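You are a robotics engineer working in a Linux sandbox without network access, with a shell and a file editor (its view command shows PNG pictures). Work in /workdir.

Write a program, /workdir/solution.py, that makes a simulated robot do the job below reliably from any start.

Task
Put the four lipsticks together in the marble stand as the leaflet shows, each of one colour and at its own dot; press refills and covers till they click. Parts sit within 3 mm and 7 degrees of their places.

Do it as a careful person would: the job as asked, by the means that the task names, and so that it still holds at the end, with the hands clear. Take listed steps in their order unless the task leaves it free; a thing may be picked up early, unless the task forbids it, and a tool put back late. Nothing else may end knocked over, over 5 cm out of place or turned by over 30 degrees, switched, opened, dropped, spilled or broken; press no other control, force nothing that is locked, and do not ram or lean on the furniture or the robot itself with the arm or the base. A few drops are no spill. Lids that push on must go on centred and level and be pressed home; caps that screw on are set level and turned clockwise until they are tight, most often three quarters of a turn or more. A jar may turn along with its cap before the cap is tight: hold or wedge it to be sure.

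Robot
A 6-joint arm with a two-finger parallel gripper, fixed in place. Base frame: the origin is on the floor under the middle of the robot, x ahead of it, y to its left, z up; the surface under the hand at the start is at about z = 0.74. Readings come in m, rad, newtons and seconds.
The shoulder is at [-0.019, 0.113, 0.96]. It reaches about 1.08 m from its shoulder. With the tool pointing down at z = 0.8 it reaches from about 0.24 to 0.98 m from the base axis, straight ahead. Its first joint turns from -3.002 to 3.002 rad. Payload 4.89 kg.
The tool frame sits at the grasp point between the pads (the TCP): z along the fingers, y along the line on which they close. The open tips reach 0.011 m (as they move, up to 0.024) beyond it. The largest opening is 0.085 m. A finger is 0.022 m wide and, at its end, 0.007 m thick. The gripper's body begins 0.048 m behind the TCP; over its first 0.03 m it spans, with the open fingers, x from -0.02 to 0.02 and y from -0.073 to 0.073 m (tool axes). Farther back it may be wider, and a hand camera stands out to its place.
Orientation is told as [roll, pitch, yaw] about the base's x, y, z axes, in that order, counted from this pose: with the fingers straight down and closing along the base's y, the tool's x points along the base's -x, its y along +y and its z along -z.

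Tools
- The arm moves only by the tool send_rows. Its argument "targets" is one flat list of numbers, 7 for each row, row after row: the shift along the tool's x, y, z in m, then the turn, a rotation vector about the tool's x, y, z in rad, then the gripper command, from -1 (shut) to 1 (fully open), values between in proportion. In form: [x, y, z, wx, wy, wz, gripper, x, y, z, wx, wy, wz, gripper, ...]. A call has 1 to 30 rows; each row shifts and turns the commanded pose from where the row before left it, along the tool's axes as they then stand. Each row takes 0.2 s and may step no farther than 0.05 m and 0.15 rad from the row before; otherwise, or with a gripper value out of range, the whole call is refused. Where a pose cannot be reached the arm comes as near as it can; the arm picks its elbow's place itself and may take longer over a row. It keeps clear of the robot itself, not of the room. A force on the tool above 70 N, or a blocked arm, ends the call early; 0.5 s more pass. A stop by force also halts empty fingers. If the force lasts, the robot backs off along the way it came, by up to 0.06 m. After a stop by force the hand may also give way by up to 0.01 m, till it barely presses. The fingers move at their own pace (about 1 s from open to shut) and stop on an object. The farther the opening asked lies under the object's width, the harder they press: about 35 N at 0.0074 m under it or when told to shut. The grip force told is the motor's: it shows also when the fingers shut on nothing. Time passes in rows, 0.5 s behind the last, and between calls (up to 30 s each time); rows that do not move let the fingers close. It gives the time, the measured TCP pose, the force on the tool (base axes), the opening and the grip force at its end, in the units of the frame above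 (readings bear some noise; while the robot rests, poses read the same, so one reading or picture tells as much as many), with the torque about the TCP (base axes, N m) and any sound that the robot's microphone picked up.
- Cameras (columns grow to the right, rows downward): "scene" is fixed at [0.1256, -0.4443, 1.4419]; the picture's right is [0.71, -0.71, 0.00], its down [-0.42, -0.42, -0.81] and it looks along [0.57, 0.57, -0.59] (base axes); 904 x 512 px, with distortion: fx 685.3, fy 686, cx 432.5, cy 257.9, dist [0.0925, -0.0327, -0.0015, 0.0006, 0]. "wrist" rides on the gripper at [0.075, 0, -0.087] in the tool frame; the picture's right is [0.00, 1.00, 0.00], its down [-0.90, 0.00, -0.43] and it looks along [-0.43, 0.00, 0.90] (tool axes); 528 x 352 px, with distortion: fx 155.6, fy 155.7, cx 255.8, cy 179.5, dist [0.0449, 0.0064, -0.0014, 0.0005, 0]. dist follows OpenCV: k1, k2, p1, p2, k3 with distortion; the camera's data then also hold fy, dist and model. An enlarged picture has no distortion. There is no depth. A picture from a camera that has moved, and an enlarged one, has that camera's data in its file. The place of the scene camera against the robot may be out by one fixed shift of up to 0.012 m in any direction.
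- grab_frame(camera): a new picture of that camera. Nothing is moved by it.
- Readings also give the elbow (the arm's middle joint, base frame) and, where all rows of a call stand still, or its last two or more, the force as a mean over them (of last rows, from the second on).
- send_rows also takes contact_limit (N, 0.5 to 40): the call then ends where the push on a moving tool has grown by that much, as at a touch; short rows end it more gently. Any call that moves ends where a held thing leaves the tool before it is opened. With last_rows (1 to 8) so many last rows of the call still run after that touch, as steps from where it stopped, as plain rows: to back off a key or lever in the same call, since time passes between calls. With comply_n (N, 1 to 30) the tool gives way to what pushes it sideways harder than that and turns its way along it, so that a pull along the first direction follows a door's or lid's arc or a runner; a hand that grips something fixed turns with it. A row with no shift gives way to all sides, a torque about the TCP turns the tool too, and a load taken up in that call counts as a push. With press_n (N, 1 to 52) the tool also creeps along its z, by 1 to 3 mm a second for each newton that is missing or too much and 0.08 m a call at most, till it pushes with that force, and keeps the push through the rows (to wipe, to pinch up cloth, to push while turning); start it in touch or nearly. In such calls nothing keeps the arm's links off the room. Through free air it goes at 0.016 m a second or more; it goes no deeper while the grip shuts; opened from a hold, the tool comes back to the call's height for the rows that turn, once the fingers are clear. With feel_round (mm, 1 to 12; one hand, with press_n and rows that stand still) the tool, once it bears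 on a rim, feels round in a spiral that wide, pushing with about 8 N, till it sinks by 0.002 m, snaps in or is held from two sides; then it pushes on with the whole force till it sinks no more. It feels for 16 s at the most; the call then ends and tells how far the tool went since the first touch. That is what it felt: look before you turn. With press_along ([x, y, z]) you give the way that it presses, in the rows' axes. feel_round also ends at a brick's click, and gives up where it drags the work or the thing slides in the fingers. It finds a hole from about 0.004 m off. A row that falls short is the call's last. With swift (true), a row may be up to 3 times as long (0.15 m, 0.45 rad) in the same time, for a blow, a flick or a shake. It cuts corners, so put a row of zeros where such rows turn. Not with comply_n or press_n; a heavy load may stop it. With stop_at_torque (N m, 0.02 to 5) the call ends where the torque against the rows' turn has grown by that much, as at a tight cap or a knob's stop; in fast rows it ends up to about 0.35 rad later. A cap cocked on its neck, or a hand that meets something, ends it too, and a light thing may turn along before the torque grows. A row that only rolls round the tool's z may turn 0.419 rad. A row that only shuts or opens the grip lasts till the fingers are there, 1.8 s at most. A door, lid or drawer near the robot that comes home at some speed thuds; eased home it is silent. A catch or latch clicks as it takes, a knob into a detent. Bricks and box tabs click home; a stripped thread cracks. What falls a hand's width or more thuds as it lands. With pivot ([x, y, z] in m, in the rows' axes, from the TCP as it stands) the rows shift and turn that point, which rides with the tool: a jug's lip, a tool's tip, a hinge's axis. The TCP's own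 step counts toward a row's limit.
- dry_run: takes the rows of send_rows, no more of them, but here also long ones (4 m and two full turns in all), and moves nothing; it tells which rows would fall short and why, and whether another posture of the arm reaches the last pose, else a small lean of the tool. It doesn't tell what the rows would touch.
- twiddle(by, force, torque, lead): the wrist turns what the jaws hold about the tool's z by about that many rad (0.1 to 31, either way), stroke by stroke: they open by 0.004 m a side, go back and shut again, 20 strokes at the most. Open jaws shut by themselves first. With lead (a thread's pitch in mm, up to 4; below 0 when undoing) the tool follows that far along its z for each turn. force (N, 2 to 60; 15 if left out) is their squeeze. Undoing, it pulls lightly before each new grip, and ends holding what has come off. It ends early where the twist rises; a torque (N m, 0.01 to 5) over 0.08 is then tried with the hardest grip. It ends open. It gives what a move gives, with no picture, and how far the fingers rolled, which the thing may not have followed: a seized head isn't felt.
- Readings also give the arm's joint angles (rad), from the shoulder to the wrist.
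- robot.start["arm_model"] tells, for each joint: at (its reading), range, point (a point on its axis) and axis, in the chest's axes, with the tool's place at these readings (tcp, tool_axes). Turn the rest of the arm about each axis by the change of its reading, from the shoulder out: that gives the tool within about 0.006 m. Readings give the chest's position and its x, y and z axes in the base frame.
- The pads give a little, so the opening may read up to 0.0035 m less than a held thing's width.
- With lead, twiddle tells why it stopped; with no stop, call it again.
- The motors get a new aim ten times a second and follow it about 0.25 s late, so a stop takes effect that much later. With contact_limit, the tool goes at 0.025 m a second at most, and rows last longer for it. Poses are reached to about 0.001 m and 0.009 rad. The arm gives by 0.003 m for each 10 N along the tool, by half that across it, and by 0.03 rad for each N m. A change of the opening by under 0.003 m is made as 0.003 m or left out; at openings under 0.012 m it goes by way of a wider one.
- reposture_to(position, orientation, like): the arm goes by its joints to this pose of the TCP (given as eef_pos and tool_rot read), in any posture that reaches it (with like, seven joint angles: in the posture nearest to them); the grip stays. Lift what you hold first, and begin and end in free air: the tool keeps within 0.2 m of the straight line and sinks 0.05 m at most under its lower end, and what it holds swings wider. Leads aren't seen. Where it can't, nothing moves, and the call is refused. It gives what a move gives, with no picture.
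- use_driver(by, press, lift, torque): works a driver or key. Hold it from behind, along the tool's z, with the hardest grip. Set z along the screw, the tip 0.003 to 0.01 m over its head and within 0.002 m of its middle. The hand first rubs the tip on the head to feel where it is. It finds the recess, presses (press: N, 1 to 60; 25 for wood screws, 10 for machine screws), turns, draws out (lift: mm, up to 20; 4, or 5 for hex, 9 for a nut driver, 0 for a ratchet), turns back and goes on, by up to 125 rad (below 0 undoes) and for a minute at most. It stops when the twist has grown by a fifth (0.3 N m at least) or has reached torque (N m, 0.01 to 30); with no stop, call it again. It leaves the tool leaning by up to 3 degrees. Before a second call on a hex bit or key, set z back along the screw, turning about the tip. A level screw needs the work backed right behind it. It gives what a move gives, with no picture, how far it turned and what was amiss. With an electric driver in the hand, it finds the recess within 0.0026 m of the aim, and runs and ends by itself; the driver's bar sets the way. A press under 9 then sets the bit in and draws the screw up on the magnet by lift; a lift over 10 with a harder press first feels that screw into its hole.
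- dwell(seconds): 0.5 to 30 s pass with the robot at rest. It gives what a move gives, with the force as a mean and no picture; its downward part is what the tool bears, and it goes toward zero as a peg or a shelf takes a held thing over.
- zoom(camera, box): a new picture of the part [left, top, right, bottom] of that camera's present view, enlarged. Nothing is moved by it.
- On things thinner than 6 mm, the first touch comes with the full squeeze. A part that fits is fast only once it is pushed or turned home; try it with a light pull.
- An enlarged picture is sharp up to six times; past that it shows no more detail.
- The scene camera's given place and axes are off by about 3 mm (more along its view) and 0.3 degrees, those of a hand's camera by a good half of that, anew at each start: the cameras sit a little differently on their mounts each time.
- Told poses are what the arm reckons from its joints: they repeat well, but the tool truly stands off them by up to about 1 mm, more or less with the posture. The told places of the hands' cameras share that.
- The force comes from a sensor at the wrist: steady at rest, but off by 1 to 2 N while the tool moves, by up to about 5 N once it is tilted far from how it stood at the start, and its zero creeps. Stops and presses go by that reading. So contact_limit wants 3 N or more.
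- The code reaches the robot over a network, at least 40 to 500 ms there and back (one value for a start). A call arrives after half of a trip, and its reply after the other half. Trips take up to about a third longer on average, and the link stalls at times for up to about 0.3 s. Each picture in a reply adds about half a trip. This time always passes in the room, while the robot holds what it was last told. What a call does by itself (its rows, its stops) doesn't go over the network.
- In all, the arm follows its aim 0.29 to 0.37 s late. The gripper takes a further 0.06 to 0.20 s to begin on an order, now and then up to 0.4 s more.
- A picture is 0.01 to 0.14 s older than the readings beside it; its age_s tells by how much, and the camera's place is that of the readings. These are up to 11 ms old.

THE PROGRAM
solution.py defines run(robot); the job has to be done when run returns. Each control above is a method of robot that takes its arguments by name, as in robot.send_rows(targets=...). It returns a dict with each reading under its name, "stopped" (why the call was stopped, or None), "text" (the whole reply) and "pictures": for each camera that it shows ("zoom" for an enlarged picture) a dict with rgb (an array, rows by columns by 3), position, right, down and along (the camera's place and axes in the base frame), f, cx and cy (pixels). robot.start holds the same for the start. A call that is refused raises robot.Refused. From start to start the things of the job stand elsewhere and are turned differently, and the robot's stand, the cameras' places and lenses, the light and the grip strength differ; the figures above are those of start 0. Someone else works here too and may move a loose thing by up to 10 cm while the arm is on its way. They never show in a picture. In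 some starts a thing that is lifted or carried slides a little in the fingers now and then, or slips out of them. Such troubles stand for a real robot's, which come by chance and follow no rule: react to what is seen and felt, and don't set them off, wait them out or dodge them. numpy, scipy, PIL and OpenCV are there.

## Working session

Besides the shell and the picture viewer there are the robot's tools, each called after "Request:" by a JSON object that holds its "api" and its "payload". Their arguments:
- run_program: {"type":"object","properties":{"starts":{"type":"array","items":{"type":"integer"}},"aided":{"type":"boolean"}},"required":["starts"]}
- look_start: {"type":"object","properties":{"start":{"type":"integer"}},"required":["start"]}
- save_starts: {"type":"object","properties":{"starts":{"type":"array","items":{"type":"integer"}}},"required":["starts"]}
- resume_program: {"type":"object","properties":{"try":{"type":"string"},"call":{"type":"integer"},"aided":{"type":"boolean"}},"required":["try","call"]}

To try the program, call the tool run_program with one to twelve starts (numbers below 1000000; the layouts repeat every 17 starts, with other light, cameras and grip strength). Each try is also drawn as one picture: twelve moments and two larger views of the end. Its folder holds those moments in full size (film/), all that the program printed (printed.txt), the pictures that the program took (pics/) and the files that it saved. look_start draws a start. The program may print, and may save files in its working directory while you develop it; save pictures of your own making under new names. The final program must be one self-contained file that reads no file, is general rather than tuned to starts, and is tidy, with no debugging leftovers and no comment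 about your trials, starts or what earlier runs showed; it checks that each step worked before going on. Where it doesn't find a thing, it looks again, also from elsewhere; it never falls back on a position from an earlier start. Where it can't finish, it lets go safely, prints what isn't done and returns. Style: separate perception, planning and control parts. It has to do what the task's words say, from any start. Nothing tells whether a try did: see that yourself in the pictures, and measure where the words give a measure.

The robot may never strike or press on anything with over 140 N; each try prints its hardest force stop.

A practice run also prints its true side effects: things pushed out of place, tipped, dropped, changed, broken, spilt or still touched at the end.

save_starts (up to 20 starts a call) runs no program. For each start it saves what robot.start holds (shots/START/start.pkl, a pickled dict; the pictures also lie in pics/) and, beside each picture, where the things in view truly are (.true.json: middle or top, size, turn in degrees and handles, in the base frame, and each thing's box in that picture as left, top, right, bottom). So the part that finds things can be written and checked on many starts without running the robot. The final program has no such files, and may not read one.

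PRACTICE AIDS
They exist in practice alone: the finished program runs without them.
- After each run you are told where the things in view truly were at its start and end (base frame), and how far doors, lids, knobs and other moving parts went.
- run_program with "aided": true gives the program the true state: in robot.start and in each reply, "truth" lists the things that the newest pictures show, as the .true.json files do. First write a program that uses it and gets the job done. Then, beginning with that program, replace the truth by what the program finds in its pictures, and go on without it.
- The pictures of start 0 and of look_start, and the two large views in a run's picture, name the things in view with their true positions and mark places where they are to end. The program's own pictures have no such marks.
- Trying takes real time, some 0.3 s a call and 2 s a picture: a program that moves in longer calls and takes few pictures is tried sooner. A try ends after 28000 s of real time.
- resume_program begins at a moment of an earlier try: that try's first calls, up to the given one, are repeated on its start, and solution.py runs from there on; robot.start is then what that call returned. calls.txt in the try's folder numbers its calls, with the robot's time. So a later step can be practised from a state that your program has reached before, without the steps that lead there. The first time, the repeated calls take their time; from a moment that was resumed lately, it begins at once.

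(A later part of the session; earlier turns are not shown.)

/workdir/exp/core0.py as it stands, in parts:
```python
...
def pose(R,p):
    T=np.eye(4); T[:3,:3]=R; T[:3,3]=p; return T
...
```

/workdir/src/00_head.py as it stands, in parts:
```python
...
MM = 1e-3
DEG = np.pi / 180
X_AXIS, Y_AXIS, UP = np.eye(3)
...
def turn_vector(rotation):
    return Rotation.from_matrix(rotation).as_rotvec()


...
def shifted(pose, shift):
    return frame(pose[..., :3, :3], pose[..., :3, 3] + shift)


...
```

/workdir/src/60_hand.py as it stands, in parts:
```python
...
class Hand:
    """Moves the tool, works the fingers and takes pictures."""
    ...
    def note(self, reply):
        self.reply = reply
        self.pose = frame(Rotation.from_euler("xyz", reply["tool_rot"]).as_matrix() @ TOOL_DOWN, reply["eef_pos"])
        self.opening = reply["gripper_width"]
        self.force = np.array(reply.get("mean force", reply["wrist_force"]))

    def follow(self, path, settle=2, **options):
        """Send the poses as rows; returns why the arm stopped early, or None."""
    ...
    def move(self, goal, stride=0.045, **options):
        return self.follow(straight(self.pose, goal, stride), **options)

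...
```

```bash
cd /workdir && cat src/60_hand.py src/70_task.py exp/util.py exp/e5.py dev.py; sed -n 1,60p runs/012_start9/printed.txt | cut -c1-250
```

```text
# ========================================================================= control

class Setback(Exception):
    """A step did not go as planned; the task looks again and has another go."""


class Hand:
    """Moves the tool, works the fingers and takes pictures."""

    def __init__(self, robot):
        self.robot = robot
        self.arm = Kinematics(np.add(robot.start["chest position"], robot.start["arm_model"]["point"][0]))
        self.note(robot.start)
        self.aim = self.opening
        self.told_camera = invert(self.pose) @ camera_pose(robot.start["pictures"]["wrist"])
        self.mount = np.eye(4)

    @property
    def camera(self):
        """The hand camera's pose in the tool frame."""
        return self.told_camera @ self.mount

    def note(self, reply):
        self.reply = reply
        self.pose = frame(Rotation.from_euler("xyz", reply["tool_rot"]).as_matrix() @ TOOL_DOWN, reply["eef_pos"])
        self.opening = reply["gripper_width"]
        self.force = np.array(reply.get("mean force", reply["wrist_force"]))

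    def follow(self, path, settle=2, **options):
        """Send the poses as rows; returns why the arm stopped early, or None."""
        poses = np.array([self.pose, *path] + [path[-1]] * settle)
        steps = invert(poses[:-1]) @ poses[1:]
        command = np.full(len(steps), np.clip(2 * self.aim / FULL_OPENING - 1, -1, 1))
        rows = np.column_stack([steps[:, :3, 3], turn_vector(steps[:, :3, :3]), command])
        for first in range(0, len(rows), 30):
            self.note(self.robot.send_rows(targets=rows[first:first + 30].ravel().tolist(), **options))
            if self.reply["stopped"]:
                return self.reply["stopped"]
        return None

    def move(self, goal, stride=0.045, **options):
        return self.follow(straight(self.pose, goal, stride), **options)

    def set_fingers(self, opening):
        self.aim = opening
        self.follow([self.pose], settle=0)

    def picture(self, points, zoom=6.0):
        """The hand camera's view of the points, pieced together from as many enlarged pictures as it takes."""
        lens = View(self.robot.start["pictures"]["wrist"])
        lens.pose = self.pose @ self.camera
        pixels = np.clip(lens.project(points), 0, lens.size)
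        low, high = pixels.min(axis=0), pixels.max(axis=0)
        half = lens.size / zoom / 2
        counts = np.maximum(np.ceil((high - low - 0.2 * half) / (1.8 * half)), 1).astype(int)
        middles = (low + high) / 2 + (grid(*map(range, counts)) - (counts - 1) / 2) * 1.8 * half
        tiles = []
        for middle in np.clip(middles, half, lens.size - half):
            box = np.round(np.concatenate([middle - half, middle + half])).astype(int).tolist()
            tiles.append(self.robot.zoom(camera="wrist", box=box)["pictures"]["zoom"])
        self.pose = camera_pose(tiles[0]) @ invert(self.told_camera)
        return View(mosaic(tiles), self.mount, self.pose, self.opening)


# ============================================================================ task

class Job:
    def __init__(self, robot):
        self.hand = Hand(robot)
        self.arm = self.hand.arm
        self.room = None
        self.white = np.ones(3)
        self.holes = {}
        self.held = None

    def in_hand(self):
        return self.held.at(self.hand.pose @ self.held.pose)

    def go(self, goal, without=()):
        load = self.held.corners()[::4] if self.held else np.zeros((0, 3))
        path = plan_route(self.arm, self.hand.pose, goal, self.hand.aim if not self.held else self.hand.opening,
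                          self.room.solids(without), load)
        if path is None:
            raise Setback("no clear way")
        if self.hand.follow(path):
            raise Setback(self.hand.reply["stopped"])

    def visit(self, target, direction, distance, axes=None):
        board = self.room.board
        goal = plan_viewpoint(self.arm, self.hand.camera, self.hand.pose, target, board[:3, :3] @ unit(direction),
                              distance, self.room.solids(), None if axes is None else board[:3, :3] @ axes)
        if goal is None:
            raise Setback("no place to look from")
        self.go(goal)

    def patch(self, x, y, half_x, half_y):
        return apply(self.room.board, grid((x - half_x, x, x + half_x), (y - half_y, y, y + half_y), (0, 0.03)))

    def find_workplace(self):
        hand = self.hand
        scene = View(hand.robot.start["pictures"]["scene"])
        board, _ = find_board(scene, frame(position=(0.2, 0, DESK_HEIGHT)), 0.85, np.arange(-180, 180, 5) * DEG, 12 * MM)
        self.room = room = Room.around(find_board(scene, board, 0.03, np.arange(-5, 5.1, 1) * DEG, 4 * MM)[0])
        self.visit(apply(room.board, (-0.04, 0, 0)), -UP, 0.38, tool_axes(0, 15 * DEG))
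        wide = hand.picture(self.patch(0, 0, 0.15, 0.42), 1.3)
        self.room = room = Room.around(find_board(wide, room.board, 0.04, np.arange(-4, 4.1, 0.5) * DEG, 3 * MM)[0])
        views = [hand.picture(self.patch(0, 0, 0.05, 0.16), 4)]
        for direction, axes in (((0, 0.4, -1), tool_axes(70 * DEG)), ((1.2, 0, -1), tool_axes(0, 45 * DEG)),
                                ((0, -0.4, -1), tool_axes(-70 * DEG))):
            self.visit(apply(room.board, UP * STAND[1, 2]), direction, 0.22, axes)
            views.append(hand.picture(self.patch(0, 0, 0.05, 0.16), 3))
        room.board, room.stand, hand.mount, share = calibrate(views, room.board, room.stand)
        self.white = measure_white(views, room.board)
        self.holes = read_dots(views, room.stand, self.white)
        print("calibration", room.board[:3, 3].round(4), (hand.mount[:3, 3] * 1e3).round(1), round(share, 3), self.holes)

    def survey(self):
        room, views = self.room, []
        for index, y in enumerate(np.linspace(-0.36, 0.36, 5)):
            if index % 2:
                self.visit(apply(room.board, (0, y, 0)), -UP, 0.36, tool_axes(0))
            else:
                self.visit(apply(room.board, (-0.04, y, 0)), (0.7, 0, -1), 0.36, tool_axes(0, 30 * DEG))
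            low, high = max(y - 0.33, -0.55), min(y + 0.33, 0.55)
            views.append(self.hand.picture(self.patch(-0.02, (low + high) / 2, 0.24, (high - low) / 2), 3))
            if index == 2:
                leaflet = self.hand.picture(self.patch(0.25, 0, 0.12, 0.25), 2)
        room.leaflet, _ = search_outline(views + [leaflet], room.leaflet, LEAFLET_OUTLINE, grid([0], np.arange(-0.15, 0.16, 0.03), [0]))
        room.basket, _ = search_outline(views, room.basket, BASKET_OUTLINE, grid(*[(-0.03, 0, 0.03)] * 2, [0]))
        clues = [Clues(view, self.white, room.furniture()) for view in views]
        for colour in COLOURS:
            for found in find_parts(clues, room, colour, list(SHAPES), room.board[:3, 3], (0.3, 0.6)):
                room.parts[found.part.kind, colour] = settled(room, found.part)

    def home(self, kind, colour):
        return self.room.stand @ frame(position=STAND_HOLES[self.holes[colour]] + UP * HOME[kind])

import pickle,time
LOG={'views':[]}
def keep(v,tag,**k):
    LOG['views'].append(dict(pic=dict(rgb=np.uint8(np.round(v.rgb)),covered=v.free>0.5,f=v.focal,cx=v.centre[0]+.5,cy=v.centre[1]+.5,position=v.pose[:3,3],right=v.pose[:3,0],down=v.pose[:3,1],along=v.pose[:3,2]),tool=v.tool,tag=tag,**k)); return v
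def diff(a,b):
    e=invert(a)@b; return f"{(e[:3,3]*1e3).round(2)} {(turn_vector(turn_onto(UP,e[:3,2]))/DEG).round(1)[:2]}"
def around(part,m=0.008): return (part.corners()[::6,None]+grid(*[(-m,m)]*3)).reshape(-1,3)
def do(job,kind,colour):
    hand,room=job.hand,job.room; key=kind,colour; part=room.parts[key]
    home=job.home(kind,colour)
    plan=plan_fitting(job.arm,room,part,home)
    if plan is None: print(key,'no plan'); return
    job.visit(part.middle,(0.2,0.3,-1),0.2)
    v1=hand.picture(around(part))
    hand.set_fingers(plan.pick.opening)
    job.go(plan.pick.above)
    v2=hand.picture(around(part))
    new,share=trace_part([v1,v2],part,room.solids([key]))
    keep(v1,'pick',key=key,pose=new.pose); keep(v2,'pick',key=key,pose=new.pose)
    s=settled(room,new)
    print(key,'look',diff(part.pose,new.pose),round(share,2),'settle',diff(new.pose,s.pose))
    room.parts[key]=part=s
    plan=plan_fitting(job.arm,room,part,home); g=invert(part.pose)@plan.pick.pose
    print('  grip',round(np.arccos(-g[2,2])/DEG),'B' if g[2,0]>.01 else 'A',round(plan.cost,1))
    job.go(plan.pick.above)
    st=hand.move(plan.pick.pose,contact_limit=8); print('  down',st,diff(plan.pick.pose,hand.pose),hand.force)
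    hand.set_fingers(0); print('  shut',hand.opening,hand.reply['gripper_force'],hand.force,diff(plan.pick.pose,hand.pose))
    del room.parts[key]
    job.held=between_pads(part,hand.pose); job.held=job.held.at(invert(hand.pose)@job.held.pose)
    hand.move(shifted(hand.pose,UP*0.05),stride=0.02)
    def measure(tag):
        v=hand.picture(around(job.in_hand())); p,share=trace_held(v,job.in_hand()); keep(v,'held',key=key,pose=p.pose)
        print('  held',tag,diff(between_pads(job.in_hand(),hand.pose).pose,p.pose),round(share,2),hand.opening)
        job.held=p.at(invert(hand.pose)@p.pose)
    measure('lift')
    rel=plan_release(job.arm,home,invert(job.held.pose),plan.pick.width,room.solids([(k,colour) for k in SHAPES]),0.06)
    if rel is None: print('  no release'); rel=plan.release
    travel=ENTRY[kind]-HOME[kind]
    job.go(shifted(rel.pose,UP*(travel+0.02)))
    measure('hover')
    v=hand.picture(apply(room.stand,grid((-.036,.03),(-.097,.097),[.034])),3)
    stand,share=fit_outline([v],room.stand,lambda e:STAND_OUTLINE,(2,1.2,.8,.5),np.array([1e-3]*3+[.001]*3),[x for p in list(room.parts.values())+[job.in_hand()] for x in p.solids()])
    keep(v,'stand',key=key,pose=stand)
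    print('  stand',diff(room.stand,stand),round(share,2))
    h=stand@invert(room.stand)@home
    goal=axis_frame(UP,h[:3,3],job.in_hand().pose[:3,0])@invert(job.held.pose)
    for i in range(2):
        hand.move(shifted(goal,UP*(travel+0.004)),stride=0.01); print('  over',diff(shifted(goal,UP*(travel+0.004))@job.held.pose,job.in_hand().pose),hand.force)
    top=stand[2,3]+STAND[1,2]; f0=hand.force
    def state(t): print('  ',t,'z',round((job.in_hand().pose[2,3]-top)*1e3,1),'xy',((job.in_hand().pose-goal@job.held.pose)[:2,3]*1e3).round(1),'F',(hand.force-f0).round(1),hand.reply['stopped'],hand.opening,[hand.reply[k] for k in hand.reply if 'sound' in k])
    hand.move(shifted(goal,-UP*0.003),stride=0.002,contact_limit=5); state('insert')
    if key==('case','red'): print(hand.reply['text'])
    down=(hand.pose[:3,:3].T@-UP).tolist()
    for n in ((6,12) if kind=='case' else (6,12,18,24,30)):
        hand.follow([hand.pose],settle=5,press_n=n,press_along=down); state(f'press {n}')
        if 'click' in hand.reply['text'].lower(): print(hand.reply['text']); break
    measure('end')
    room.parts[key]=part.at(home)
    hand.set_fingers(plan.pick.width+0.007); state('open')
    hand.move(shifted(hand.pose,UP*0.06),stride=0.02); job.held=None
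def run(robot):
    np.set_printoptions(suppress=True)
    job=Job(robot); job.find_workplace(); job.survey()
    try:
        for kind in SHAPES:
            for colour in ('red','pink'): do(job,kind,colour)
    finally:
        LOG.update(board=job.room.board,stand=job.room.stand,white=job.white); pickle.dump(LOG,open('log.pkl','wb'))
import pickle, numpy as np, cv2, glob
def load(run): return pickle.load(open(glob.glob(f'/workdir/runs/{run:03d}_*/log.pkl')[0],'rb'))
def sheet(ims,cols,out,w=None):
    if w: ims=[cv2.resize(i,(w,int(i.shape[0]*w/i.shape[1])),interpolation=cv2.INTER_AREA if w<i.shape[1] else cv2.INTER_CUBIC) for i in ims]
    H=max(i.shape[0] for i in ims); W=max(i.shape[1] for i in ims)
    ims=[np.pad(i,((0,H-i.shape[0]),(0,W-i.shape[1]),(0,0))) for i in ims]
    while len(ims)%cols: ims.append(np.zeros_like(ims[0]))
    cv2.imwrite(out,np.vstack([np.hstack(ims[i:i+cols]) for i in range(0,len(ims),cols)])[...,::-1])
import json,sys,time
def source(*names):
    return ''.join(open(f).read() for f in sorted(glob.glob('/workdir/src/*.py')) if not names or f.split('/')[-1][:2] in names)
def survey(start,G):
    L=pickle.load(open([f for f in sorted(glob.glob(f'/workdir/runs/*_start{start}/log.pkl')) if f.split('/')[3][:3] in('008','009')][-1],'rb'))
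    for v in L['views']: v['view']=G['View'](G['mosaic'](v['tiles']),L['mount'],v['tool'])
    L['survey']=[v['view'] for v in L['views'] if v['tag']=='survey']
    t=json.load(open(f'/workdir/shots/{start%17}/pics/000_scene.true.json'))
    L['truth']=[x for x in t['things'] if x['name'].split()[-1] in('case','refill','cover')]; L['things']=t['things']
    return L
def layout(s,G):
    r=pickle.load(open('/workdir/my/boards.pkl','rb'))[s]
    room=G['Room'](r['board'],r['stand'],r['leaflet'],r['basket'],{k:G['Part'](*k,p) for k,p in r['parts'].items()})
    return room,G['Kinematics'](np.add(r['chest'],r['p0']))
def overlay(G,d,pose=None,scale=1):
    v=G['View'](d['pic']); pose=d['pose'] if pose is None else pose
    o=G['STAND_OUTLINE'] if d['tag']=='stand' else G['SHAPES'][d['key'][0]].outline(G['apply'](G['invert'](pose),v.pose[:3,3]))
    P=G['apply'](pose,o[0]); px=v.project(P); lo=np.maximum(px.min(0)-25,0).astype(int); hi=(px.max(0)+25).astype(int)
    im=cv2.resize(np.uint8(v.rgb)[lo[1]:hi[1],lo[0]:hi[0]],None,fx=scale,fy=scale,interpolation=cv2.INTER_CUBIC)
    for p,s in zip((px-lo+.5)*scale-.5,v.sees(P)): cv2.circle(im,tuple(int(round(x*16)) for x in p),16,(0,255,0) if s else (0,0,255),-1,cv2.LINE_AA,4)
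    return im
calibration [0.626  0.2641 0.7385] [-1.8 -1.5 -0.6] 0.988 {'red': 3, 'pink': 2, 'orange': 1, 'purple': 0}
('case', 'red') look [-0.04 -0.74 -0.07] [-0.1  0.1] 0.94 settle [0.04 0.04 0.07] [ 0.1 -0.1]
  grip 45 A 0.7
  down None [ 0.17 -0.57  0.01] [ 0.2 -0.2] [-0.22  0.32 -0.8 ]
  shut 0.0205 23.8 [-0.06  0.35 -0.47] [ 0.   -0.43 -0.11] [ 0.2 -0.2]
  held lift [-3.4  -0.27 -2.23] [ 0.2 13.7] 0.73 0.0205
  held hover [ 0.18 -0.14 -0.22] [ 0.2 -1. ] 0.67 0.0205
  stand [-0.01  0.32  0.27] [-0.1  0. ] 0.97
  over [-0.19  0.08  1.34] [ 0.2 -0. ] [ 0.64  1.04 -0.03]
  over [-0.2  -0.21  0.41] [-0.3  0.1] [0.57 1.31 0.12]
   insert z -0.2 xy [-0.2 -0.4] F [-0.7 -0.1  0.8] stopped in row 5: the force on the tool changed by as much as was asked; the commanded pose now lies on the row's line, as far along as the tool got 0.0205 []
t: 110.1
eef_pos: [0.6202, 0.325, 0.8173]
tool_rot: [-0.019, -1.012, 0.808]
wrist_force: [-0.1, 1.2, 0.9]
torque: [-0.12, 0.15, 0.0]
gripper_width: 0.0205
gripper_force: 24.3
joint angles: [0.108, 0.806, 0.0, 2.175, 3.876, 1.011, -0.414]
elbow: [0.364, 0.04, 1.2541]
joints allow a turn about the tool's z of: [3.316, -2.618]
chest position: [0.0, 0.0001, 0.9601]
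chest axes: [[1.0, 0.0, 0.0], [0.0, 1.0, 0.0], [0.0, 0.0, 1.0]]
stopped in row 5: the force on the tool changed by as much as was asked; the commanded pose now lies on the row's line, as far along as the tool got
   press 6 z -0.3 xy [-0. -0.] F [-2.6 -0.9  4.4] None 0.0205 []
   press 12 z -1.4 xy [-0.7 -0.5] F [-2.8 -1.8 10.5] None 0.0205 []
  held end [ 2.32 -0.23  0.1 ] [ 1.  10.8] 0.84 0.0205
   open z -1.5 xy [-0.5 -0.6] F [-0.2 -0.3  0.5] None 0.0281 []
('case', 'pink') look [ 0.26 -0.51 -0.47] [-0.2  0. ] 0.99 settle [0.   0.05 0.47] [ 0.2 -0. ]
  grip 45 A 0.7
  down None [ 0.02 -0.08 -0.98] [0.3 0.1] [0.09 0.45 0.11]
  shut 0.0209 23.9 [0.01 0.39 0.22] [-0.03 -0.14 -0.92] [0.3 0.1]
  held lift [0.22 0.03 1.01] [ 0.4 -0.6] 0.97 0.0209
  held hover [-0.57 -0.1   0.03] [0.3 0.7] 1.0 0.0209
  stand [-0.04  0.57 -0.25] [-0.1  0. ] 0.97
  over [0.86 0.65 1.69] [-0.2 -0.1] [-0.74  0.93  0.79]
  over [ 1.01 -0.33 -0.5 ] [ 0.2 -0.3] [-0.88  0.48  0.89]
   insert z 0.2 xy [-0.3  0.1] F [-0.2  0.5 -0.3] stopped in row 5: the force on the tool changed by as much as was asked; the commanded pose now lies on the row's line, as far along as the tool got 0.0209 []
   press 6 z -4.7 xy [-0.2  0.2] F [-1.1  0.4  0.5] None 0.0209 []
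   press 12 z -15.0 xy [-0.5  0.4] F [-1.   0.6  3.6] None 0.0209 []
  held end [ 0.42 -0.06  0.6 ] [ 0.3 -2.4] 0.46 0.0209
   open z -14.2 xy [-0.4  0.3] F [0.1 0.8 0.8] None 0.0281 []
('refill', 'red') look [-0.46 -0.56  0.45] [-0.1 -0.7] 0.99 settle [-0.39  0.03 -0.45] [0.1 0.7]
  grip 30 A 0.2
  down None [ 0.25 -0.24 -0.11] [-0.2  0.3] [0.4  0.16 0.42]
  shut 0.0167 24.1 [0.45 0.12 0.52] [ 0.2  -0.16 -0.08] [-0.2  0.3]
  held lift [ 1.   -0.21  0.71] [ 0.1 -0.6] 0.96 0.0167
  held hover [-0.66 -0.21  0.38] [ 0.  -0.2] 0.98 0.0167
  stand [ 0.14  0.59 -0.16] [-0.1  0. ] 0.95
  over [-0.33 -2.18  5.27] [-0.5 -0.1] [ 1.32  3.01 10.7 ]
  over [-0.08 -2.08  2.96] [-0.6 -0. ] [ 4.61  7.07 17.58]
   insert z 23.3 xy [1.6 2.5] F [ -5.   -6.7 -17. ] stopped in row 4: the force on the tool changed by as much as was asked; the commanded pose now lies on the row's line, as far along as the tool got 0.0171 []
   press 6 z 20.2 xy [3.  2.8] F [ -5.2  -6.6 -13.6] None 0.0167 []
   press 12 z 19.9 xy [3.1 2.8] F [-5.1 -6.1 -7.1] None 0.0167 []
   press 18 z 19.8 xy [3.6 3.1] F [-4.8 -6.2 -1.2] None 0.0167 []
   press 24 z 19.5 xy [4.6 3.4] F [-4.8 -6.6  4.7] None 0.0167 []
   press 30 z 15.1 xy [4.6 3.4] F [-4.9 -6.4  7.9] None 0.0167 []
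  held end [ 2.2  -0.31 -0.28] [ 0.4 -5.3] 0.64 0.0167
   open z 15.5 xy [4.6 3.2] F [ -5.6  -6.8 -16.6] None 0.0236 []
('refill', 'pink') look [1.33 1.25 1.26] [ 3.1 -1.6] 0.95 settle [ 0.07 -0.08 -0.01] [-1.  -0.9]
```

```bash
cd /workdir && ls runs/012_start9 runs/012_start9/film | head -50; grep -n -i -E "click|sound|heard|thud" runs/012_start9/*.txt | head; tail -30 runs/012_start9/calls.txt | cut -c1-200; cat shots/9/pics/000_scene.true.json | head -c 3000
```

```text
runs/012_start9:
calls.txt
film
film.png
log.pkl
pics
printed.txt
solution.py

runs/012_start9/film:
00_0s.png
01_21s.png
02_45s.png
03_77s.png
04_101s.png
05_127s.png
06_148s.png
07_187s.png
08_224s.png
09_282s.png
10_332s.png
11_391s.png
212 343.9 s send_rows
213 344.3 s zoom
214 344.9 s zoom
215 347.6 s send_rows
216 350.8 s send_rows
217 352.4 s send_rows
218 354.5 s send_rows
219 354.8 s zoom
220 355.4 s zoom
221 361.2 s send_rows
222 361.6 s zoom
223 362.2 s zoom
224 362.9 s zoom
225 363.5 s zoom
226 364.3 s zoom
227 364.9 s zoom
228 365.5 s zoom
229 366.1 s zoom
230 368.4 s send_rows
231 370.0 s send_rows
232 374.1 s send_rows
233 376.4 s send_rows
234 378.6 s send_rows
235 380.9 s send_rows
236 383.1 s send_rows
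237 385.3 s send_rows
238 385.7 s zoom
239 386.3 s zoom
240 388.8 s send_rows
241 391.1 s send_rows
{"time_s": 0.0, "things": [{"name": "lipstick case", "centre": [0.714, 0.58, 0.766], "size": [0.021, 0.021, 0.036], "yaw": -88.0, "tilt": 0, "foot_top_z": [0.748, 0.784], "box": [245, 339, 262, 363]}, {"name": "lipstick case", "centre": [0.544, 0.585, 0.766], "size": [0.021, 0.021, 0.036], "yaw": 175.0, "tilt": 0, "foot_top_z": [0.748, 0.784], "box": [318, 383, 334, 409]}, {"name": "lipstick case", "centre": [0.556, 0.297, 0.766], "size": [0.021, 0.021, 0.036], "yaw": 26.0, "tilt": 0, "foot_top_z": [0.748, 0.784], "box": [424, 290, 437, 311]}, {"name": "lipstick case", "centre": [0.54, 0.371, 0.766], "size": [0.021, 0.021, 0.036], "yaw": 14.0, "tilt": 0, "foot_top_z": [0.748, 0.784], "box": [407, 313, 420, 336]}, {"name": "lipstick refill", "centre": [0.67, 0.521, 0.781], "size": [0.017, 0.017, 0.06], "yaw": -90.0, "tilt": 0, "foot_top_z": [0.751, 0.811], "box": [292, 321, 303, 348]}, {"name": "lipstick cover", "centre": [0.537, 0.15, 0.758], "size": [0.021, 0.021, 0.048], "yaw": 96.0, "tilt": 89, "foot_top_z": [0.746, 0.771], "box": [470, 262, 496, 280]}, {"name": "lipstick refill", "centre": [0.753, 0.217, 0.749], "size": [0.017, 0.017, 0.06], "yaw": 35.0, "tilt": 90, "foot_top_z": [0.739, 0.758], "box": [372, 245, 381, 264]}, {"name": "lipstick cover", "centre": [0.702, 0.031, 0.758], "size": [0.021, 0.021, 0.048], "yaw": -111.0, "tilt": 90, "foot_top_z": [0.746, 0.771], "box": [439, 212, 458, 229]}, {"name": "lipstick refill", "centre": [0.789, 0.506, 0.749], "size": [0.017, 0.017, 0.06], "yaw": -9.0, "tilt": 90, "foot_top_z": [0.739, 0.758], "box": [246, 309, 275, 329]}, {"name": "lipstick cover", "centre": [0.608, -0.187, 0.751], "size": [0.021, 0.021, 0.048], "yaw":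 90.0, "tilt": 90, "foot_top_z": [0.736, 0.765], "box": [533, 192, 546, 204]}, {"name": "lipstick refill", "centre": [0.746, 0.163, 0.749], "size": [0.017, 0.017, 0.06], "yaw": 159.0, "tilt": 90, "foot_top_z": [0.737, 0.76], "box": [382, 238, 407, 251]}, {"name": "lipstick cover", "centre": [0.5, 0.05, 0.751], "size": [0.021, 0.021, 0.048], "yaw": 66.0, "tilt": 90, "foot_top_z": [0.739, 0.763], "box": [514, 247, 535, 268]}, {"name": "lipstick stand", "centre": [0.622, 0.265, 0.761], "size": [0.194, 0.066, 0.026], "yaw": -90.0, "tilt": 0, "foot_top_z": [0.748, 0.774], "box": [367, 249, 456, 320]}, {"name": "lipstick work board", "centre": [0.625, 0.265, 0.75], "size": [0.7, 0.18, 0.02], "yaw": -90.0, "tilt": 0, "foot_top_z": [0.74, 0.76], "box": [238, 202, 541, 423]}]}
```

```bash
cd /workdir && cp solution.py exp/sol012.py && awk '$4=="send_rows"{printf "%s:%s ", $1,$2}' runs/012_start9/calls.txt; cat > solution.py <<'EOF'
import numpy as np
from scipy.spatial.transform import Rotation
STD=('t:','eef_pos','tool_rot','wrist_force','torque','gripper_width','gripper_force','joint angles','elbow','joints allow','chest','mean force')
def run(robot):
    r=robot.start
    print(list(r.keys()))
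    R=Rotation.from_euler('xyz',r['tool_rot']).as_matrix()@np.diag([-1.,1,-1])
    d=R.T@np.array([0,0,-1.])
    for i in range(26):
        r=robot.send_rows(targets=[*(d*0.0007),0,0,0,-1]+[0,0,0,0,0,0,-1]*2)
        print(i,r['eef_pos'],r.get('mean force'),r['gripper_width'],[l for l in r['text'].split('\n') if not l.startswith(STD)])
    print(list(r.keys()))
    for i in range(16):
        r=robot.send_rows(targets=[*(-d*0.0015),0,0,0,-1]+[0,0,0,0,0,0,-1]*2)
        print(i,r['eef_pos'],r.get('mean force'),r['gripper_width'],[l for l in r['text'].split('\n') if not l.startswith(STD)])
EOF
```

```text
1:4.2 6:10.8 9:16.1 12:20.9 17:28.2 26:36.7 35:45.0 45:54.3 54:62.6 61:76.7 63:79.3 64:83.3 67:87.3 68:90.5 69:92.2 70:94.2 73:100.7 80:106.5 81:108.1 82:110.1 83:112.3 84:114.6 87:117.7 88:119.9 89:124.0 91:126.5 92:129.4 95:133.2 96:136.5 97:138.1 98:140.1 101:148.0 108:153.6 109:155.2 110:157.1 111:159.3 112:161.6 115:164.6 116:166.9 117:172.2 119:174.1 120:176.5 123:180.3 124:183.6 125:185.2 126:187.2 129:193.6 136:199.2 137:200.8 138:202.6 139:204.8 140:207.1 141:209.3 142:211.6 143:213.8 146:217.5 147:219.7 148:224.4 150:226.9 151:231.9 154:235.7 155:238.9 156:240.6 157:242.6 160:249.3 167:254.9 168:256.6 169:259.6 170:261.8 171:264.1 172:266.3 173:268.6 174:270.8 177:274.6 178:276.8 179:282.0 182:284.6 183:288.1 186:291.9 187:295.1 188:296.7 189:298.8 192:305.7 196:309.4 197:311.1 198:315.2 199:317.4 200:319.7 201:321.9 202:324.1 203:326.4 206:330.1 207:332.3 208:337.6 211:340.7 212:343.9 215:347.6 216:350.8 217:352.4 218:354.5 221:361.2 230:368.4 231:370.0 232:374.1 233:376.4 234:378.6 235:380.9 236:383.1 237:385.3 240:388.8 241:391.1 
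```

Request:
{"api": "resume_program", "payload": {"try": "012_start9", "call": 169}}

```text
start 9: the program ran to its end; ended at 329 s after 42 calls; force stops 0; side effects: ls case pink is still touched; ls refill pink is still touched; picture: runs/013_start9/film.png
truly, at the start (base frame, m): lipstick case middle [0.714, 0.58, 0.766], turned -88.0 degrees; lipstick case middle [0.544, 0.585, 0.766], turned 175.0 degrees; lipstick case middle [0.556, 0.297, 0.766], turned 26.0 degrees; lipstick case middle [0.54, 0.371, 0.766], turned 14.0 degrees; lipstick refill middle [0.67, 0.521, 0.781], turned -90.0 degrees; lipstick cover middle [0.537, 0.15, 0.758], turned 96.0 degrees; lipstick refill middle [0.753, 0.217, 0.749], turned 35.0 degrees; lipstick cover middle [0.702, 0.031, 0.758], turned -111.0 degrees; lipstick refill middle [0.789, 0.506, 0.749], turned -9.0 degrees; lipstick cover middle [0.608, -0.187, 0.751], turned 90.0 degrees; lipstick refill middle [0.746, 0.163, 0.749], turned 159.0 degrees; lipstick cover middle [0.5, 0.05, 0.751], turned 66.0 degrees; lipstick stand middle [0.622, 0.265, 0.761], turned -90.0 degrees; lipstick work board middle [0.625, 0.265, 0.75], turned -90.0 degrees
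truly, at the end (base frame, m): lipstick case middle [0.632, 0.336, 0.776], turned -10.0 degrees; lipstick case middle [0.633, 0.288, 0.789], turned -84.0 degrees; lipstick case middle [0.556, 0.297, 0.766], turned 26.0 degrees; lipstick case middle [0.54, 0.371, 0.766], turned 14.0 degrees; lipstick refill middle [0.632, 0.336, 0.808], turned 37.0 degrees; lipstick cover middle [0.537, 0.15, 0.758], turned 96.0 degrees; lipstick refill middle [0.632, 0.289, 0.819], turned -49.0 degrees; lipstick cover middle [0.703, 0.031, 0.758], turned -111.0 degrees; lipstick refill middle [0.789, 0.506, 0.749], turned -9.0 degrees; lipstick cover middle [0.608, -0.187, 0.751], turned 90.0 degrees; lipstick refill middle [0.746, 0.163, 0.749], turned 159.0 degrees; lipstick cover middle [0.5, 0.05, 0.751], turned 66.0 degrees; lipstick stand middle [0.623, 0.265, 0.761], turned -90.0 degrees; lipstick work board middle [0.625, 0.265, 0.75], turned -90.0 degrees; lipstick leaflet middle [0.88, 0.265, 0.873], turned -90.0 degrees
167 []
3 [0.6412, 0.2726, 0.8149] [-0.75, 2.1, 1.64] 0.0167 []
4 [0.6413, 0.2724, 0.8139] [-0.88, 2.15, 1.9] 0.0167 []
5 [0.6413, 0.2723, 0.8136] [-1.07, 2.15, 4.11] 0.0167 []
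6 [0.6413, 0.2723, 0.8136] [-0.97, 2.14, 4.71] 0.0167 []
7 [0.6414, 0.2722, 0.8134] [-0.94, 2.13, 8.38] 0.0167 []
8 [0.6415, 0.2722, 0.8134] [-0.89, 2.14, 8.69] 0.0167 []
9 [0.6415, 0.2722, 0.8132] [-1.12, 2.22, 12.24] 0.0167 []
10 [0.6417, 0.2721, 0.8131] [-1.46, 2.35, 15.17] 0.0167 []
11 [0.6417, 0.2721, 0.8131] [-1.61, 2.36, 15.74] 0.0167 []
12 [0.6415, 0.2721, 0.812] [-2.25, 2.66, 16.77] 0.0167 ['heard: snap']
13 [0.6415, 0.272, 0.8119] [-2.2, 2.58, 19.27] 0.0167 []
14 [0.6416, 0.272, 0.8119] [-2.15, 2.54, 19.74] 0.0167 []
15 [0.6416, 0.272, 0.8119] [-2.64, 2.66, 23.02] 0.0167 []
16 [0.6416, 0.2719, 0.8118] [-2.79, 2.81, 26.04] 0.0167 []
17 [0.6417, 0.2719, 0.8118] [-2.75, 2.84, 26.45] 0.0167 []
18 [0.6418, 0.2718, 0.8115] [-3.09, 2.81, 29.13] 0.0167 []
19 [0.6417, 0.2721, 0.8112] [-2.18, 1.63, 28.95] 0.0167 []
20 [0.642, 0.2718, 0.8103] [-3.33, 2.48, 28.93] 0.0167 []
21 [0.6419, 0.2719, 0.8101] [-2.58, 1.55, 28.79] 0.0167 []
22 [0.6416, 0.2721, 0.8092] [-3.28, 1.23, 30.51] 0.0167 []
23 [0.6417, 0.2721, 0.809] [-3.88, 3.07, 32.08] 0.0167 []
24 [0.6418, 0.2721, 0.809] [-4.57, 3.44, 35.98] 0.0167 []
25 [0.6419, 0.2721, 0.809] [-4.38, 3.4, 35.95] 0.0167 []
['stopped', 'text', 't', 'eef_pos', 'tool_rot', 'wrist_force', 'mean force', 'torque', 'gripper_width', 'gripper_force', 'joint angles', 'elbow', "joints allow a turn about the tool's z of", 'chest position', 'chest axes', 'pictures']
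0 [0.6419, 0.2721, 0.809] [-3.01, 1.68, 32.69] 0.0167 []
1 [0.642, 0.2721, 0.809] [-2.39, 1.34, 28.85] 0.0167 []
2 [0.642, 0.2723, 0.8091] [-1.51, 1.38, 22.6] 0.0167 []
3 [0.642, 0.2723, 0.8091] [-2.17, 2.82, 19.14] 0.0167 []
4 [0.642, 0.2725, 0.8092] [-2.01, 3.16, 13.84] 0.0167 []
5 [0.642, 0.2726, 0.8093] [-1.52, 2.94, 10.15] 0.0167 []
6 [0.6418, 0.2725, 0.8095] [-1.29, 2.81, 6.69] 0.0167 []
7 [0.6421, 0.2726, 0.8106] [-0.91, 2.23, 1.08] 0.0167 []
8 [0.6418, 0.2729, 0.8115] [-1.19, 2.27, 1.32] 0.0167 []
9 [0.6419, 0.2728, 0.8133] [-0.84, 1.67, 1.29] 0.0167 []
10 [0.6418, 0.2729, 0.8143] [-0.69, 1.42, 1.23] 0.0167 []
11 [0.6418, 0.2729, 0.8162] [-0.93, 1.67, 0.89] 0.0167 []
12 [0.6416, 0.2728, 0.8174] [-0.81, 2.05, 0.85] 0.0167 []
13 [0.6417, 0.2729, 0.8193] [-1.01, 2.28, 0.87] 0.0167 []
14 [0.6416, 0.273, 0.8201] [-0.77, 2.3, 0.98] 0.0167 []
15 [0.6415, 0.273, 0.8222] [-0.74, 2.42, 0.99] 0.0167 []
```

```bash
cd /workdir && cat my/hard.py my/t_plan.py my/mkrooms.py; cat py
```

```text
from dev import *
exec(source('00','10','20','30','40','50'))
np.set_printoptions(precision=0,suppress=True,linewidth=200)
H=[(1,'refill','red'),(1,'cover','pink'),(2,'refill','orange'),(3,'refill','orange'),(5,'refill','orange'),(6,'refill','red'),(6,'refill','orange'),(7,'refill','orange'),(8,'refill','red'),(8,'refill','pink'),(8,'refill','orange'),(13,'refill','orange'),(14,'refill','orange'),(16,'refill','orange'),(0,'refill','red')]
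ims=[]
for s,k,c in H:
  room,arm=layout(s,globals()); p=room.parts[k,c]; B=room.board
  print(s,k,c,apply(invert(B),p.middle)*1e3,(B[:3,:3].T@p.axis)*100,'radius',round(norm((p.middle-arm.shoulder)[:2]),3))
  im=np.full((300,300,3),255,np.uint8); q=apply(invert(B),p.middle)
  P=apply(B,grid(q[0]+np.linspace(.06,-.06,300),q[1]+np.linspace(.06,-.06,300),[0]))
  best=np.zeros(len(P)); 
  for z in (0.002,.01,.022,.04): best+=distance_to(room.furniture(),P+UP*z)<0
  im=np.uint8(np.repeat((255-45*best)[:,None],3,1))
  for o in room.parts.values():
    if norm(o.middle-p.middle)<.1:
      for b,so in enumerate(o.solids()):
        m=np.min([so.distance(P+UP*z) for z in np.arange(.004,.04,.002)],0)<0
        im[m]=dict(red=(200,0,0),pink=(255,130,200),orange=(255,130,0),purple=(120,0,160))[o.colour] if o.kind!='refill' or b==2 else ((0,0,0),(200,170,40))[b]
  im=im.reshape(300,300,3).copy(); cv2.putText(im,f'{s}',(3,18),0,.6,(0,0,255),2); im[-1]=0; im[:,-1]=0; ims.append(im)
sheet(ims,5,'my/a.png',240)
from dev import *
exec(source('00','10','20','30','40','50'))
def desc(pl,part):
    g=invert(part.pose)@pl.pick.pose
    return f"{pl.cost:.1f}(a{np.arccos(-g[2,2])/DEG:.0f}{'B' if g[2,0]>.01 else 'A'}r{np.arcsin(pl.pick.pose[2,1])/DEG:.0f}g{(pl.pick.opening-pl.pick.width)*500:.0f})"
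for s in map(int,sys.argv[1:]):
  room,arm=layout(s,globals()); t=time.time(); out=[]
  order=['purple','orange','pink','red']
  for kind in ('case','refill','cover'):
    todo=list(COLOURS)
    while todo:
      c=todo.pop(0); part=room.parts[kind,c]
      home=room.stand@frame(position=STAND_HOLES[order.index(c)]+UP*HOME[kind])
      pl=plan_fitting(arm,room,part,home); o=f"{kind[:3]}{c[0]}:"
      if pl: o+=desc(pl,part)
      if not pl or pl.cost>4:
        p2=plan_setting_aside(arm,room,part)
        o+=' S'+(desc(p2,part) if p2 else 'NONE')
      out.append(o); room.parts[kind,c]=part.at(home)
  print(s,f"{time.time()-t:.0f}s",' '.join(out),flush=True)
from dev import *
exec(source('00','10','20','30'))
np.set_printoptions(precision=1,suppress=True,linewidth=200)
R=pickle.load(open('my/boards.pkl','rb')); F=pickle.load(open('my/found.pkl','rb'))
for s in range(17):
  L=survey(s,globals()); room=Room.around(L['board']); B=room.board
  vs=[v['view'] for v in L['views'] if v['tag'] in('leaflet','survey')]
  t=time.time()
  T,sh=search_outline(vs,room.leaflet,LEAFLET_OUTLINE,grid([0],np.arange(-.15,.16,.03),[0]))
  U,sb=search_outline(vs,room.basket,BASKET_OUTLINE,grid((-.03,0,.03),(-.03,0,.03),[0]))
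  E=invert(B)@T; G=invert(B)@U
  print(s,E[:2,3]*1e3,round(sh,2),G[:2,3]*1e3,(turn_vector(G[:3,:3])/DEG)[2:],round(sb,2),round(time.time()-t,1))
  R[s].update(leaflet=T,basket=U)
  room.leaflet,room.basket,room.stand=T,U,L['stand']
  parts={k:Part(*k,p) for k,p in F[s].items()}
  for k,p in parts.items():
    blockers=solids_near(room.furniture()+[x for q in parts.values() for x in q.solids()],p.middle,.08)
    blockers=solids_near(room.furniture()+[x for q in parts.values() if q is not p for x in q.solids()],p.middle,.08)
    p.pose,share=fit_outline(L['survey'],p.pose,p.shape.outline,[2.5,2,1.5,1.2],np.array([.003]*3+[.1,.1,1e-5]),blockers)
  R[s]['parts']={k:p.pose for k,p in parts.items()}
  TC=[('case',c) for c in COLOURS]+[(k,c) for c in COLOURS for k in('refill','cover')]
  e=np.array([parts[k].middle-t['centre'] for k,t in zip(TC,L['truth'])])*1e3; e-=np.median(e,0)
  print('    ',norm(e),np.array([angle_between(parts[k].axis,UP)/DEG-t['tilt'] for k,t in zip(TC,L['truth'])]).round())
pickle.dump(R,open('my/boards.pkl','wb'))
#!/bin/bash
cd /workdir; PYTHONPATH=$PYTHONPATH:/workdir exec python3 "$@"
```

```bash
cd /workdir && ./py my/hard.py
```

```text
1 refill red [  3. 438.   8.] [100.  -0.  -2.] radius 0.974
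1 cover pink [  36. -277.   17.] [-18.  98.  -1.] radius 0.655
2 refill orange [148. 262.   8.] [-11. -99.  -0.] radius 1.026
3 refill orange [ 17. 347.  16.] [-99. -11.   2.] radius 0.986
5 refill orange [-180.  253.    4.] [42. 91.  3.] radius 0.709
6 refill red [ 78. 314.  17.] [  -5. -100.    5.] radius 0.982
6 refill orange [ 29. 369.   8.] [ 99. -16.   1.] radius 0.981
7 refill orange [ 83. 287.  17.] [-26. -96.   7.] radius 0.867
8 refill red [ 26. 359.   8.] [-100.   -4.    6.] radius 0.896
8 refill pink [135. 105.   7.] [18. 98. -2.] radius 0.817
8 refill orange [-81. 238.  16.] [-19.  98.   1.] radius 0.734
13 refill orange [ 87. 298.  14.] [-35.  94.  -3.] radius 1.002
14 refill orange [127. 197.   8.] [-86. -51.   3.] radius 0.832
16 refill orange [ 77. 274.  16.] [  3. 100.   1.] radius 0.782
0 refill red [-80. 193.  16.] [31. 95.  1.] radius 0.64
```

View /workdir/my/a.png

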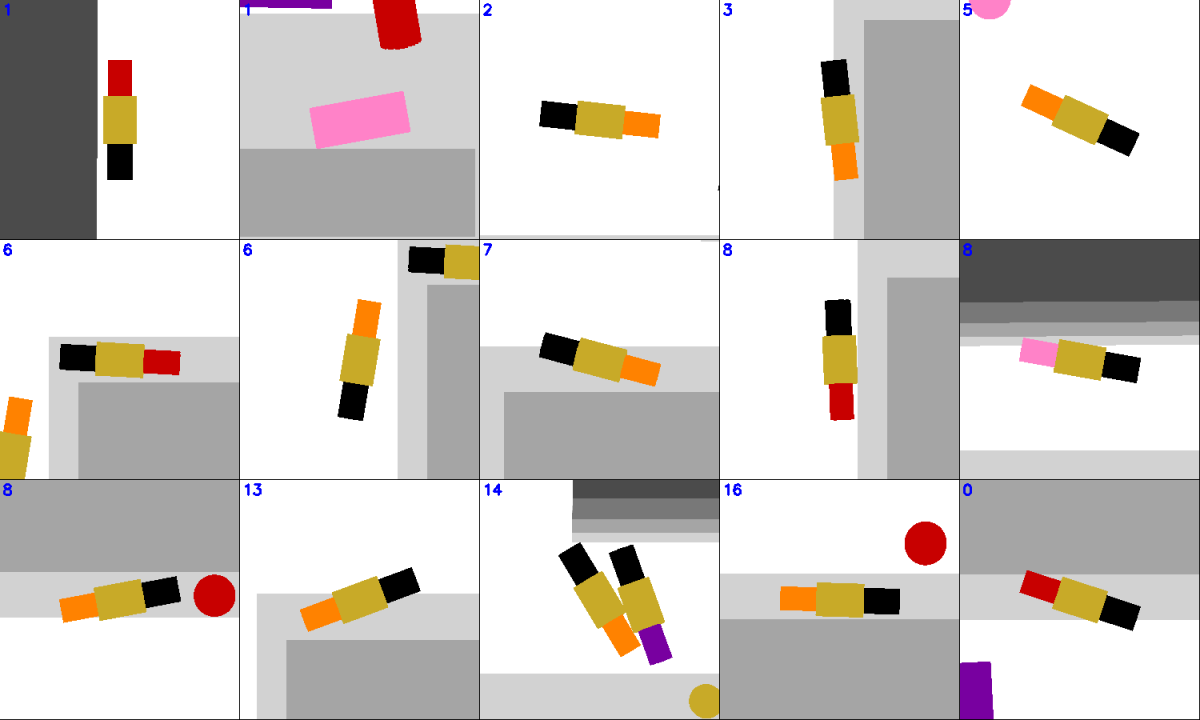

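```bash
cd /workdir && cat > exp/raw.py <<'EOF'
np.set_printoptions(suppress=True,precision=1)
STD=('t:','eef_pos','tool_rot','wrist_force','torque','gripper_width','gripper_force','joint angles','elbow','joints allow','chest','mean force')
def rawhand(robot):
    h=Hand.__new__(Hand); h.robot=robot; h.note(robot.start); h.aim=0; return h
def extra(h): return [l[:230] for l in h.reply['text'].split('\n') if not l.startswith(STD)]
EOF
cat > exp/e7.py <<'EOF'
def run(robot):
    h=rawhand(robot); P=h.pose.copy(); f0=h.force
    def st(t): print(t,h.reply['t'],(h.pose-P)[:3,3]*1e3,turn_vector(h.pose[:3,:3]@P[:3,:3].T)/DEG,h.force-f0,extra(h))
    for mode in('feel','comply'):
      for o in [(0,0),(1.5,0),(0,1.5),(-2.5,0),(0,-2.5)]:
        for i in range(2): h.move(shifted(P,np.array([*o,0])*MM))
        down=(h.pose[:3,:3].T@-UP).tolist()
        if mode=='feel': h.follow([h.pose],settle=3,press_n=10,press_along=down,feel_round=3)
        else: h.follow([h.pose],settle=14,press_n=10,press_along=down,comply_n=2)
        st(f'{mode} {o}')
        h.move(shifted(h.pose,UP*(P[2,3]-h.pose[2,3])),stride=0.005)
EOF
cat src/*.py exp/raw.py exp/e7.py > solution.py
```

```text
(no output)
```

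Request:
{"api": "resume_program", "payload": {"try": "012_start9", "call": 109}}

```text
start 9: the program ran to its end; ended at 266 s after 40 calls; force stops 0; side effects: ls case pink is still touched; picture: runs/014_start9/film.png
truly, at the start (base frame, m): lipstick case middle [0.714, 0.58, 0.766], turned -88.0 degrees; lipstick case middle [0.544, 0.585, 0.766], turned 175.0 degrees; lipstick case middle [0.556, 0.297, 0.766], turned 26.0 degrees; lipstick case middle [0.54, 0.371, 0.766], turned 14.0 degrees; lipstick refill middle [0.67, 0.521, 0.781], turned -90.0 degrees; lipstick cover middle [0.537, 0.15, 0.758], turned 96.0 degrees; lipstick refill middle [0.753, 0.217, 0.749], turned 35.0 degrees; lipstick cover middle [0.702, 0.031, 0.758], turned -111.0 degrees; lipstick refill middle [0.789, 0.506, 0.749], turned -9.0 degrees; lipstick cover middle [0.608, -0.187, 0.751], turned 90.0 degrees; lipstick refill middle [0.746, 0.163, 0.749], turned 159.0 degrees; lipstick cover middle [0.5, 0.05, 0.751], turned 66.0 degrees; lipstick stand middle [0.622, 0.265, 0.761], turned -90.0 degrees; lipstick work board middle [0.625, 0.265, 0.75], turned -90.0 degrees
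truly, at the end (base frame, m): lipstick case middle [0.632, 0.337, 0.776], turned -9.0 degrees; lipstick case middle [0.632, 0.287, 0.792], turned -88.0 degrees; lipstick case middle [0.556, 0.297, 0.766], turned 26.0 degrees; lipstick case middle [0.54, 0.371, 0.766], turned 14.0 degrees; lipstick refill middle [0.67, 0.521, 0.781], turned -90.0 degrees; lipstick cover middle [0.537, 0.15, 0.758], turned 96.0 degrees; lipstick refill middle [0.753, 0.217, 0.749], turned 35.0 degrees; lipstick cover middle [0.702, 0.031, 0.758], turned -111.0 degrees; lipstick refill middle [0.789, 0.506, 0.749], turned -9.0 degrees; lipstick cover middle [0.608, -0.187, 0.751], turned 90.0 degrees; lipstick refill middle [0.746, 0.163, 0.749], turned 159.0 degrees; lipstick cover middle [0.5, 0.05, 0.751], turned 66.0 degrees; lipstick stand middle [0.622, 0.265, 0.761], turned -90.0 degrees; lipstick work board middle [0.625, 0.265, 0.75], turned -90.0 degrees; lipstick leaflet middle [0.88, 0.265, 0.873], turned -90.0 degrees
feel (0, 0) 167.2 [ -2.2   0.3 -18.1] [ 0.1 -1.2  0.3] [-1.2  0.4  6.2] ['the tool went since the first touch: [-0.0022, 0.0008, 0.0003]', 'stopped in row 4: it sank and bears again, or is held from two sides; the commanded pose is now the measured one']
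feel (1.5, 0) 179.0 [ -0.7  -0.5 -18.2] [0.4 0.4 0.1] [-0.8  0.4  6.3] ['the tool went since the first touch: [-0.0023, -0.0005, -0.0159]', 'stopped in row 4: it sank and bears again, or is held from two sides; the commanded pose is now the measured one']
feel (0, 1.5) 190.7 [  0.1   0.8 -18.2] [-0.5  0.3  0.3] [-1.3 -0.9  5.7] ['the tool went since the first touch: [-0.0004, -0.0003, -0.0151]', 'stopped in row 4: it sank and bears again, or is held from two sides; the commanded pose is now the measured one']
feel (-2.5, 0) 207.2 [  0.    1.2 -18.2] [-0.5  0.3  0.2] [1.9 0.2 5.6] ['the tool went since the first touch: [0.0014, 0.0012, 0.0001]', 'stopped in row 4: it sank and bears again, or is held from two sides; the commanded pose is now the measured one']
feel (0, -2.5) 218.6 [ -0.2  -1.1 -18.3] [ 1.   0.4 -0.1] [-0.8  0.9  6. ] ['the tool went since the first touch: [-0.0003, 0.001, -0.0159]', 'stopped in row 4: it sank and bears again, or is held from two sides; the commanded pose is now the measured one']
comply (0, 0) 228.2 [  0.1  -0.1 -18.3] [0.1 0.3 0.4] [-0.3  0.4  3. ] []
comply (1.5, 0) 237.7 [ 2.4  0.  -2.3] [ 0.1  0.4 -0.1] [-0.9  0.7  8.2] []
comply (0, 1.5) 246.7 [ 1.1  1.6 -2.9] [1.  0.8 0.3] [-0.2  0.2  7.7] []
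comply (-2.5, 0) 255.6 [-2.3 -0.1 -2.8] [0.4 0.9 0. ] [-0.4  0.8  8.4] []
comply (0, -2.5) 264.5 [ 0.6 -2.3 -2.2] [-0.3 -0.2  0. ] [-1.2  1.4  8.1] []
```

```bash
cd /workdir && cat > exp/e7.py <<'EOF'
def run(robot):
    h=rawhand(robot); P=h.pose.copy(); f0=h.force
    def st(t): print(t,h.reply['t'],(h.pose-P)[:3,3]*1e3,turn_vector(h.pose[:3,:3]@P[:3,:3].T)/DEG,h.force-f0,extra(h))
    for o,n in [((0,0),9),((2.5,0),9),((0,2.5),9),((-2.5,0),9),((0,-2.5),9),((2,2),22)]:
        h.move(shifted(h.pose,UP*(P[2,3]-h.pose[2,3])),stride=0.005)
        for i in range(2): h.move(shifted(P,np.array([*o,0])*MM))
        down=(h.pose[:3,:3].T@-UP).tolist()
        h.follow([h.pose],settle=1,press_n=n,press_along=down,feel_round=3)
        st(f'{o} {n}')
    print({k:v for k,v in h.reply.items() if k!='text'})
    h.follow([h.pose],settle=5,press_n=22,press_along=down); st('more')
EOF
cat src/*.py exp/raw.py exp/e7.py > solution.py
```

```text
(no output)
```

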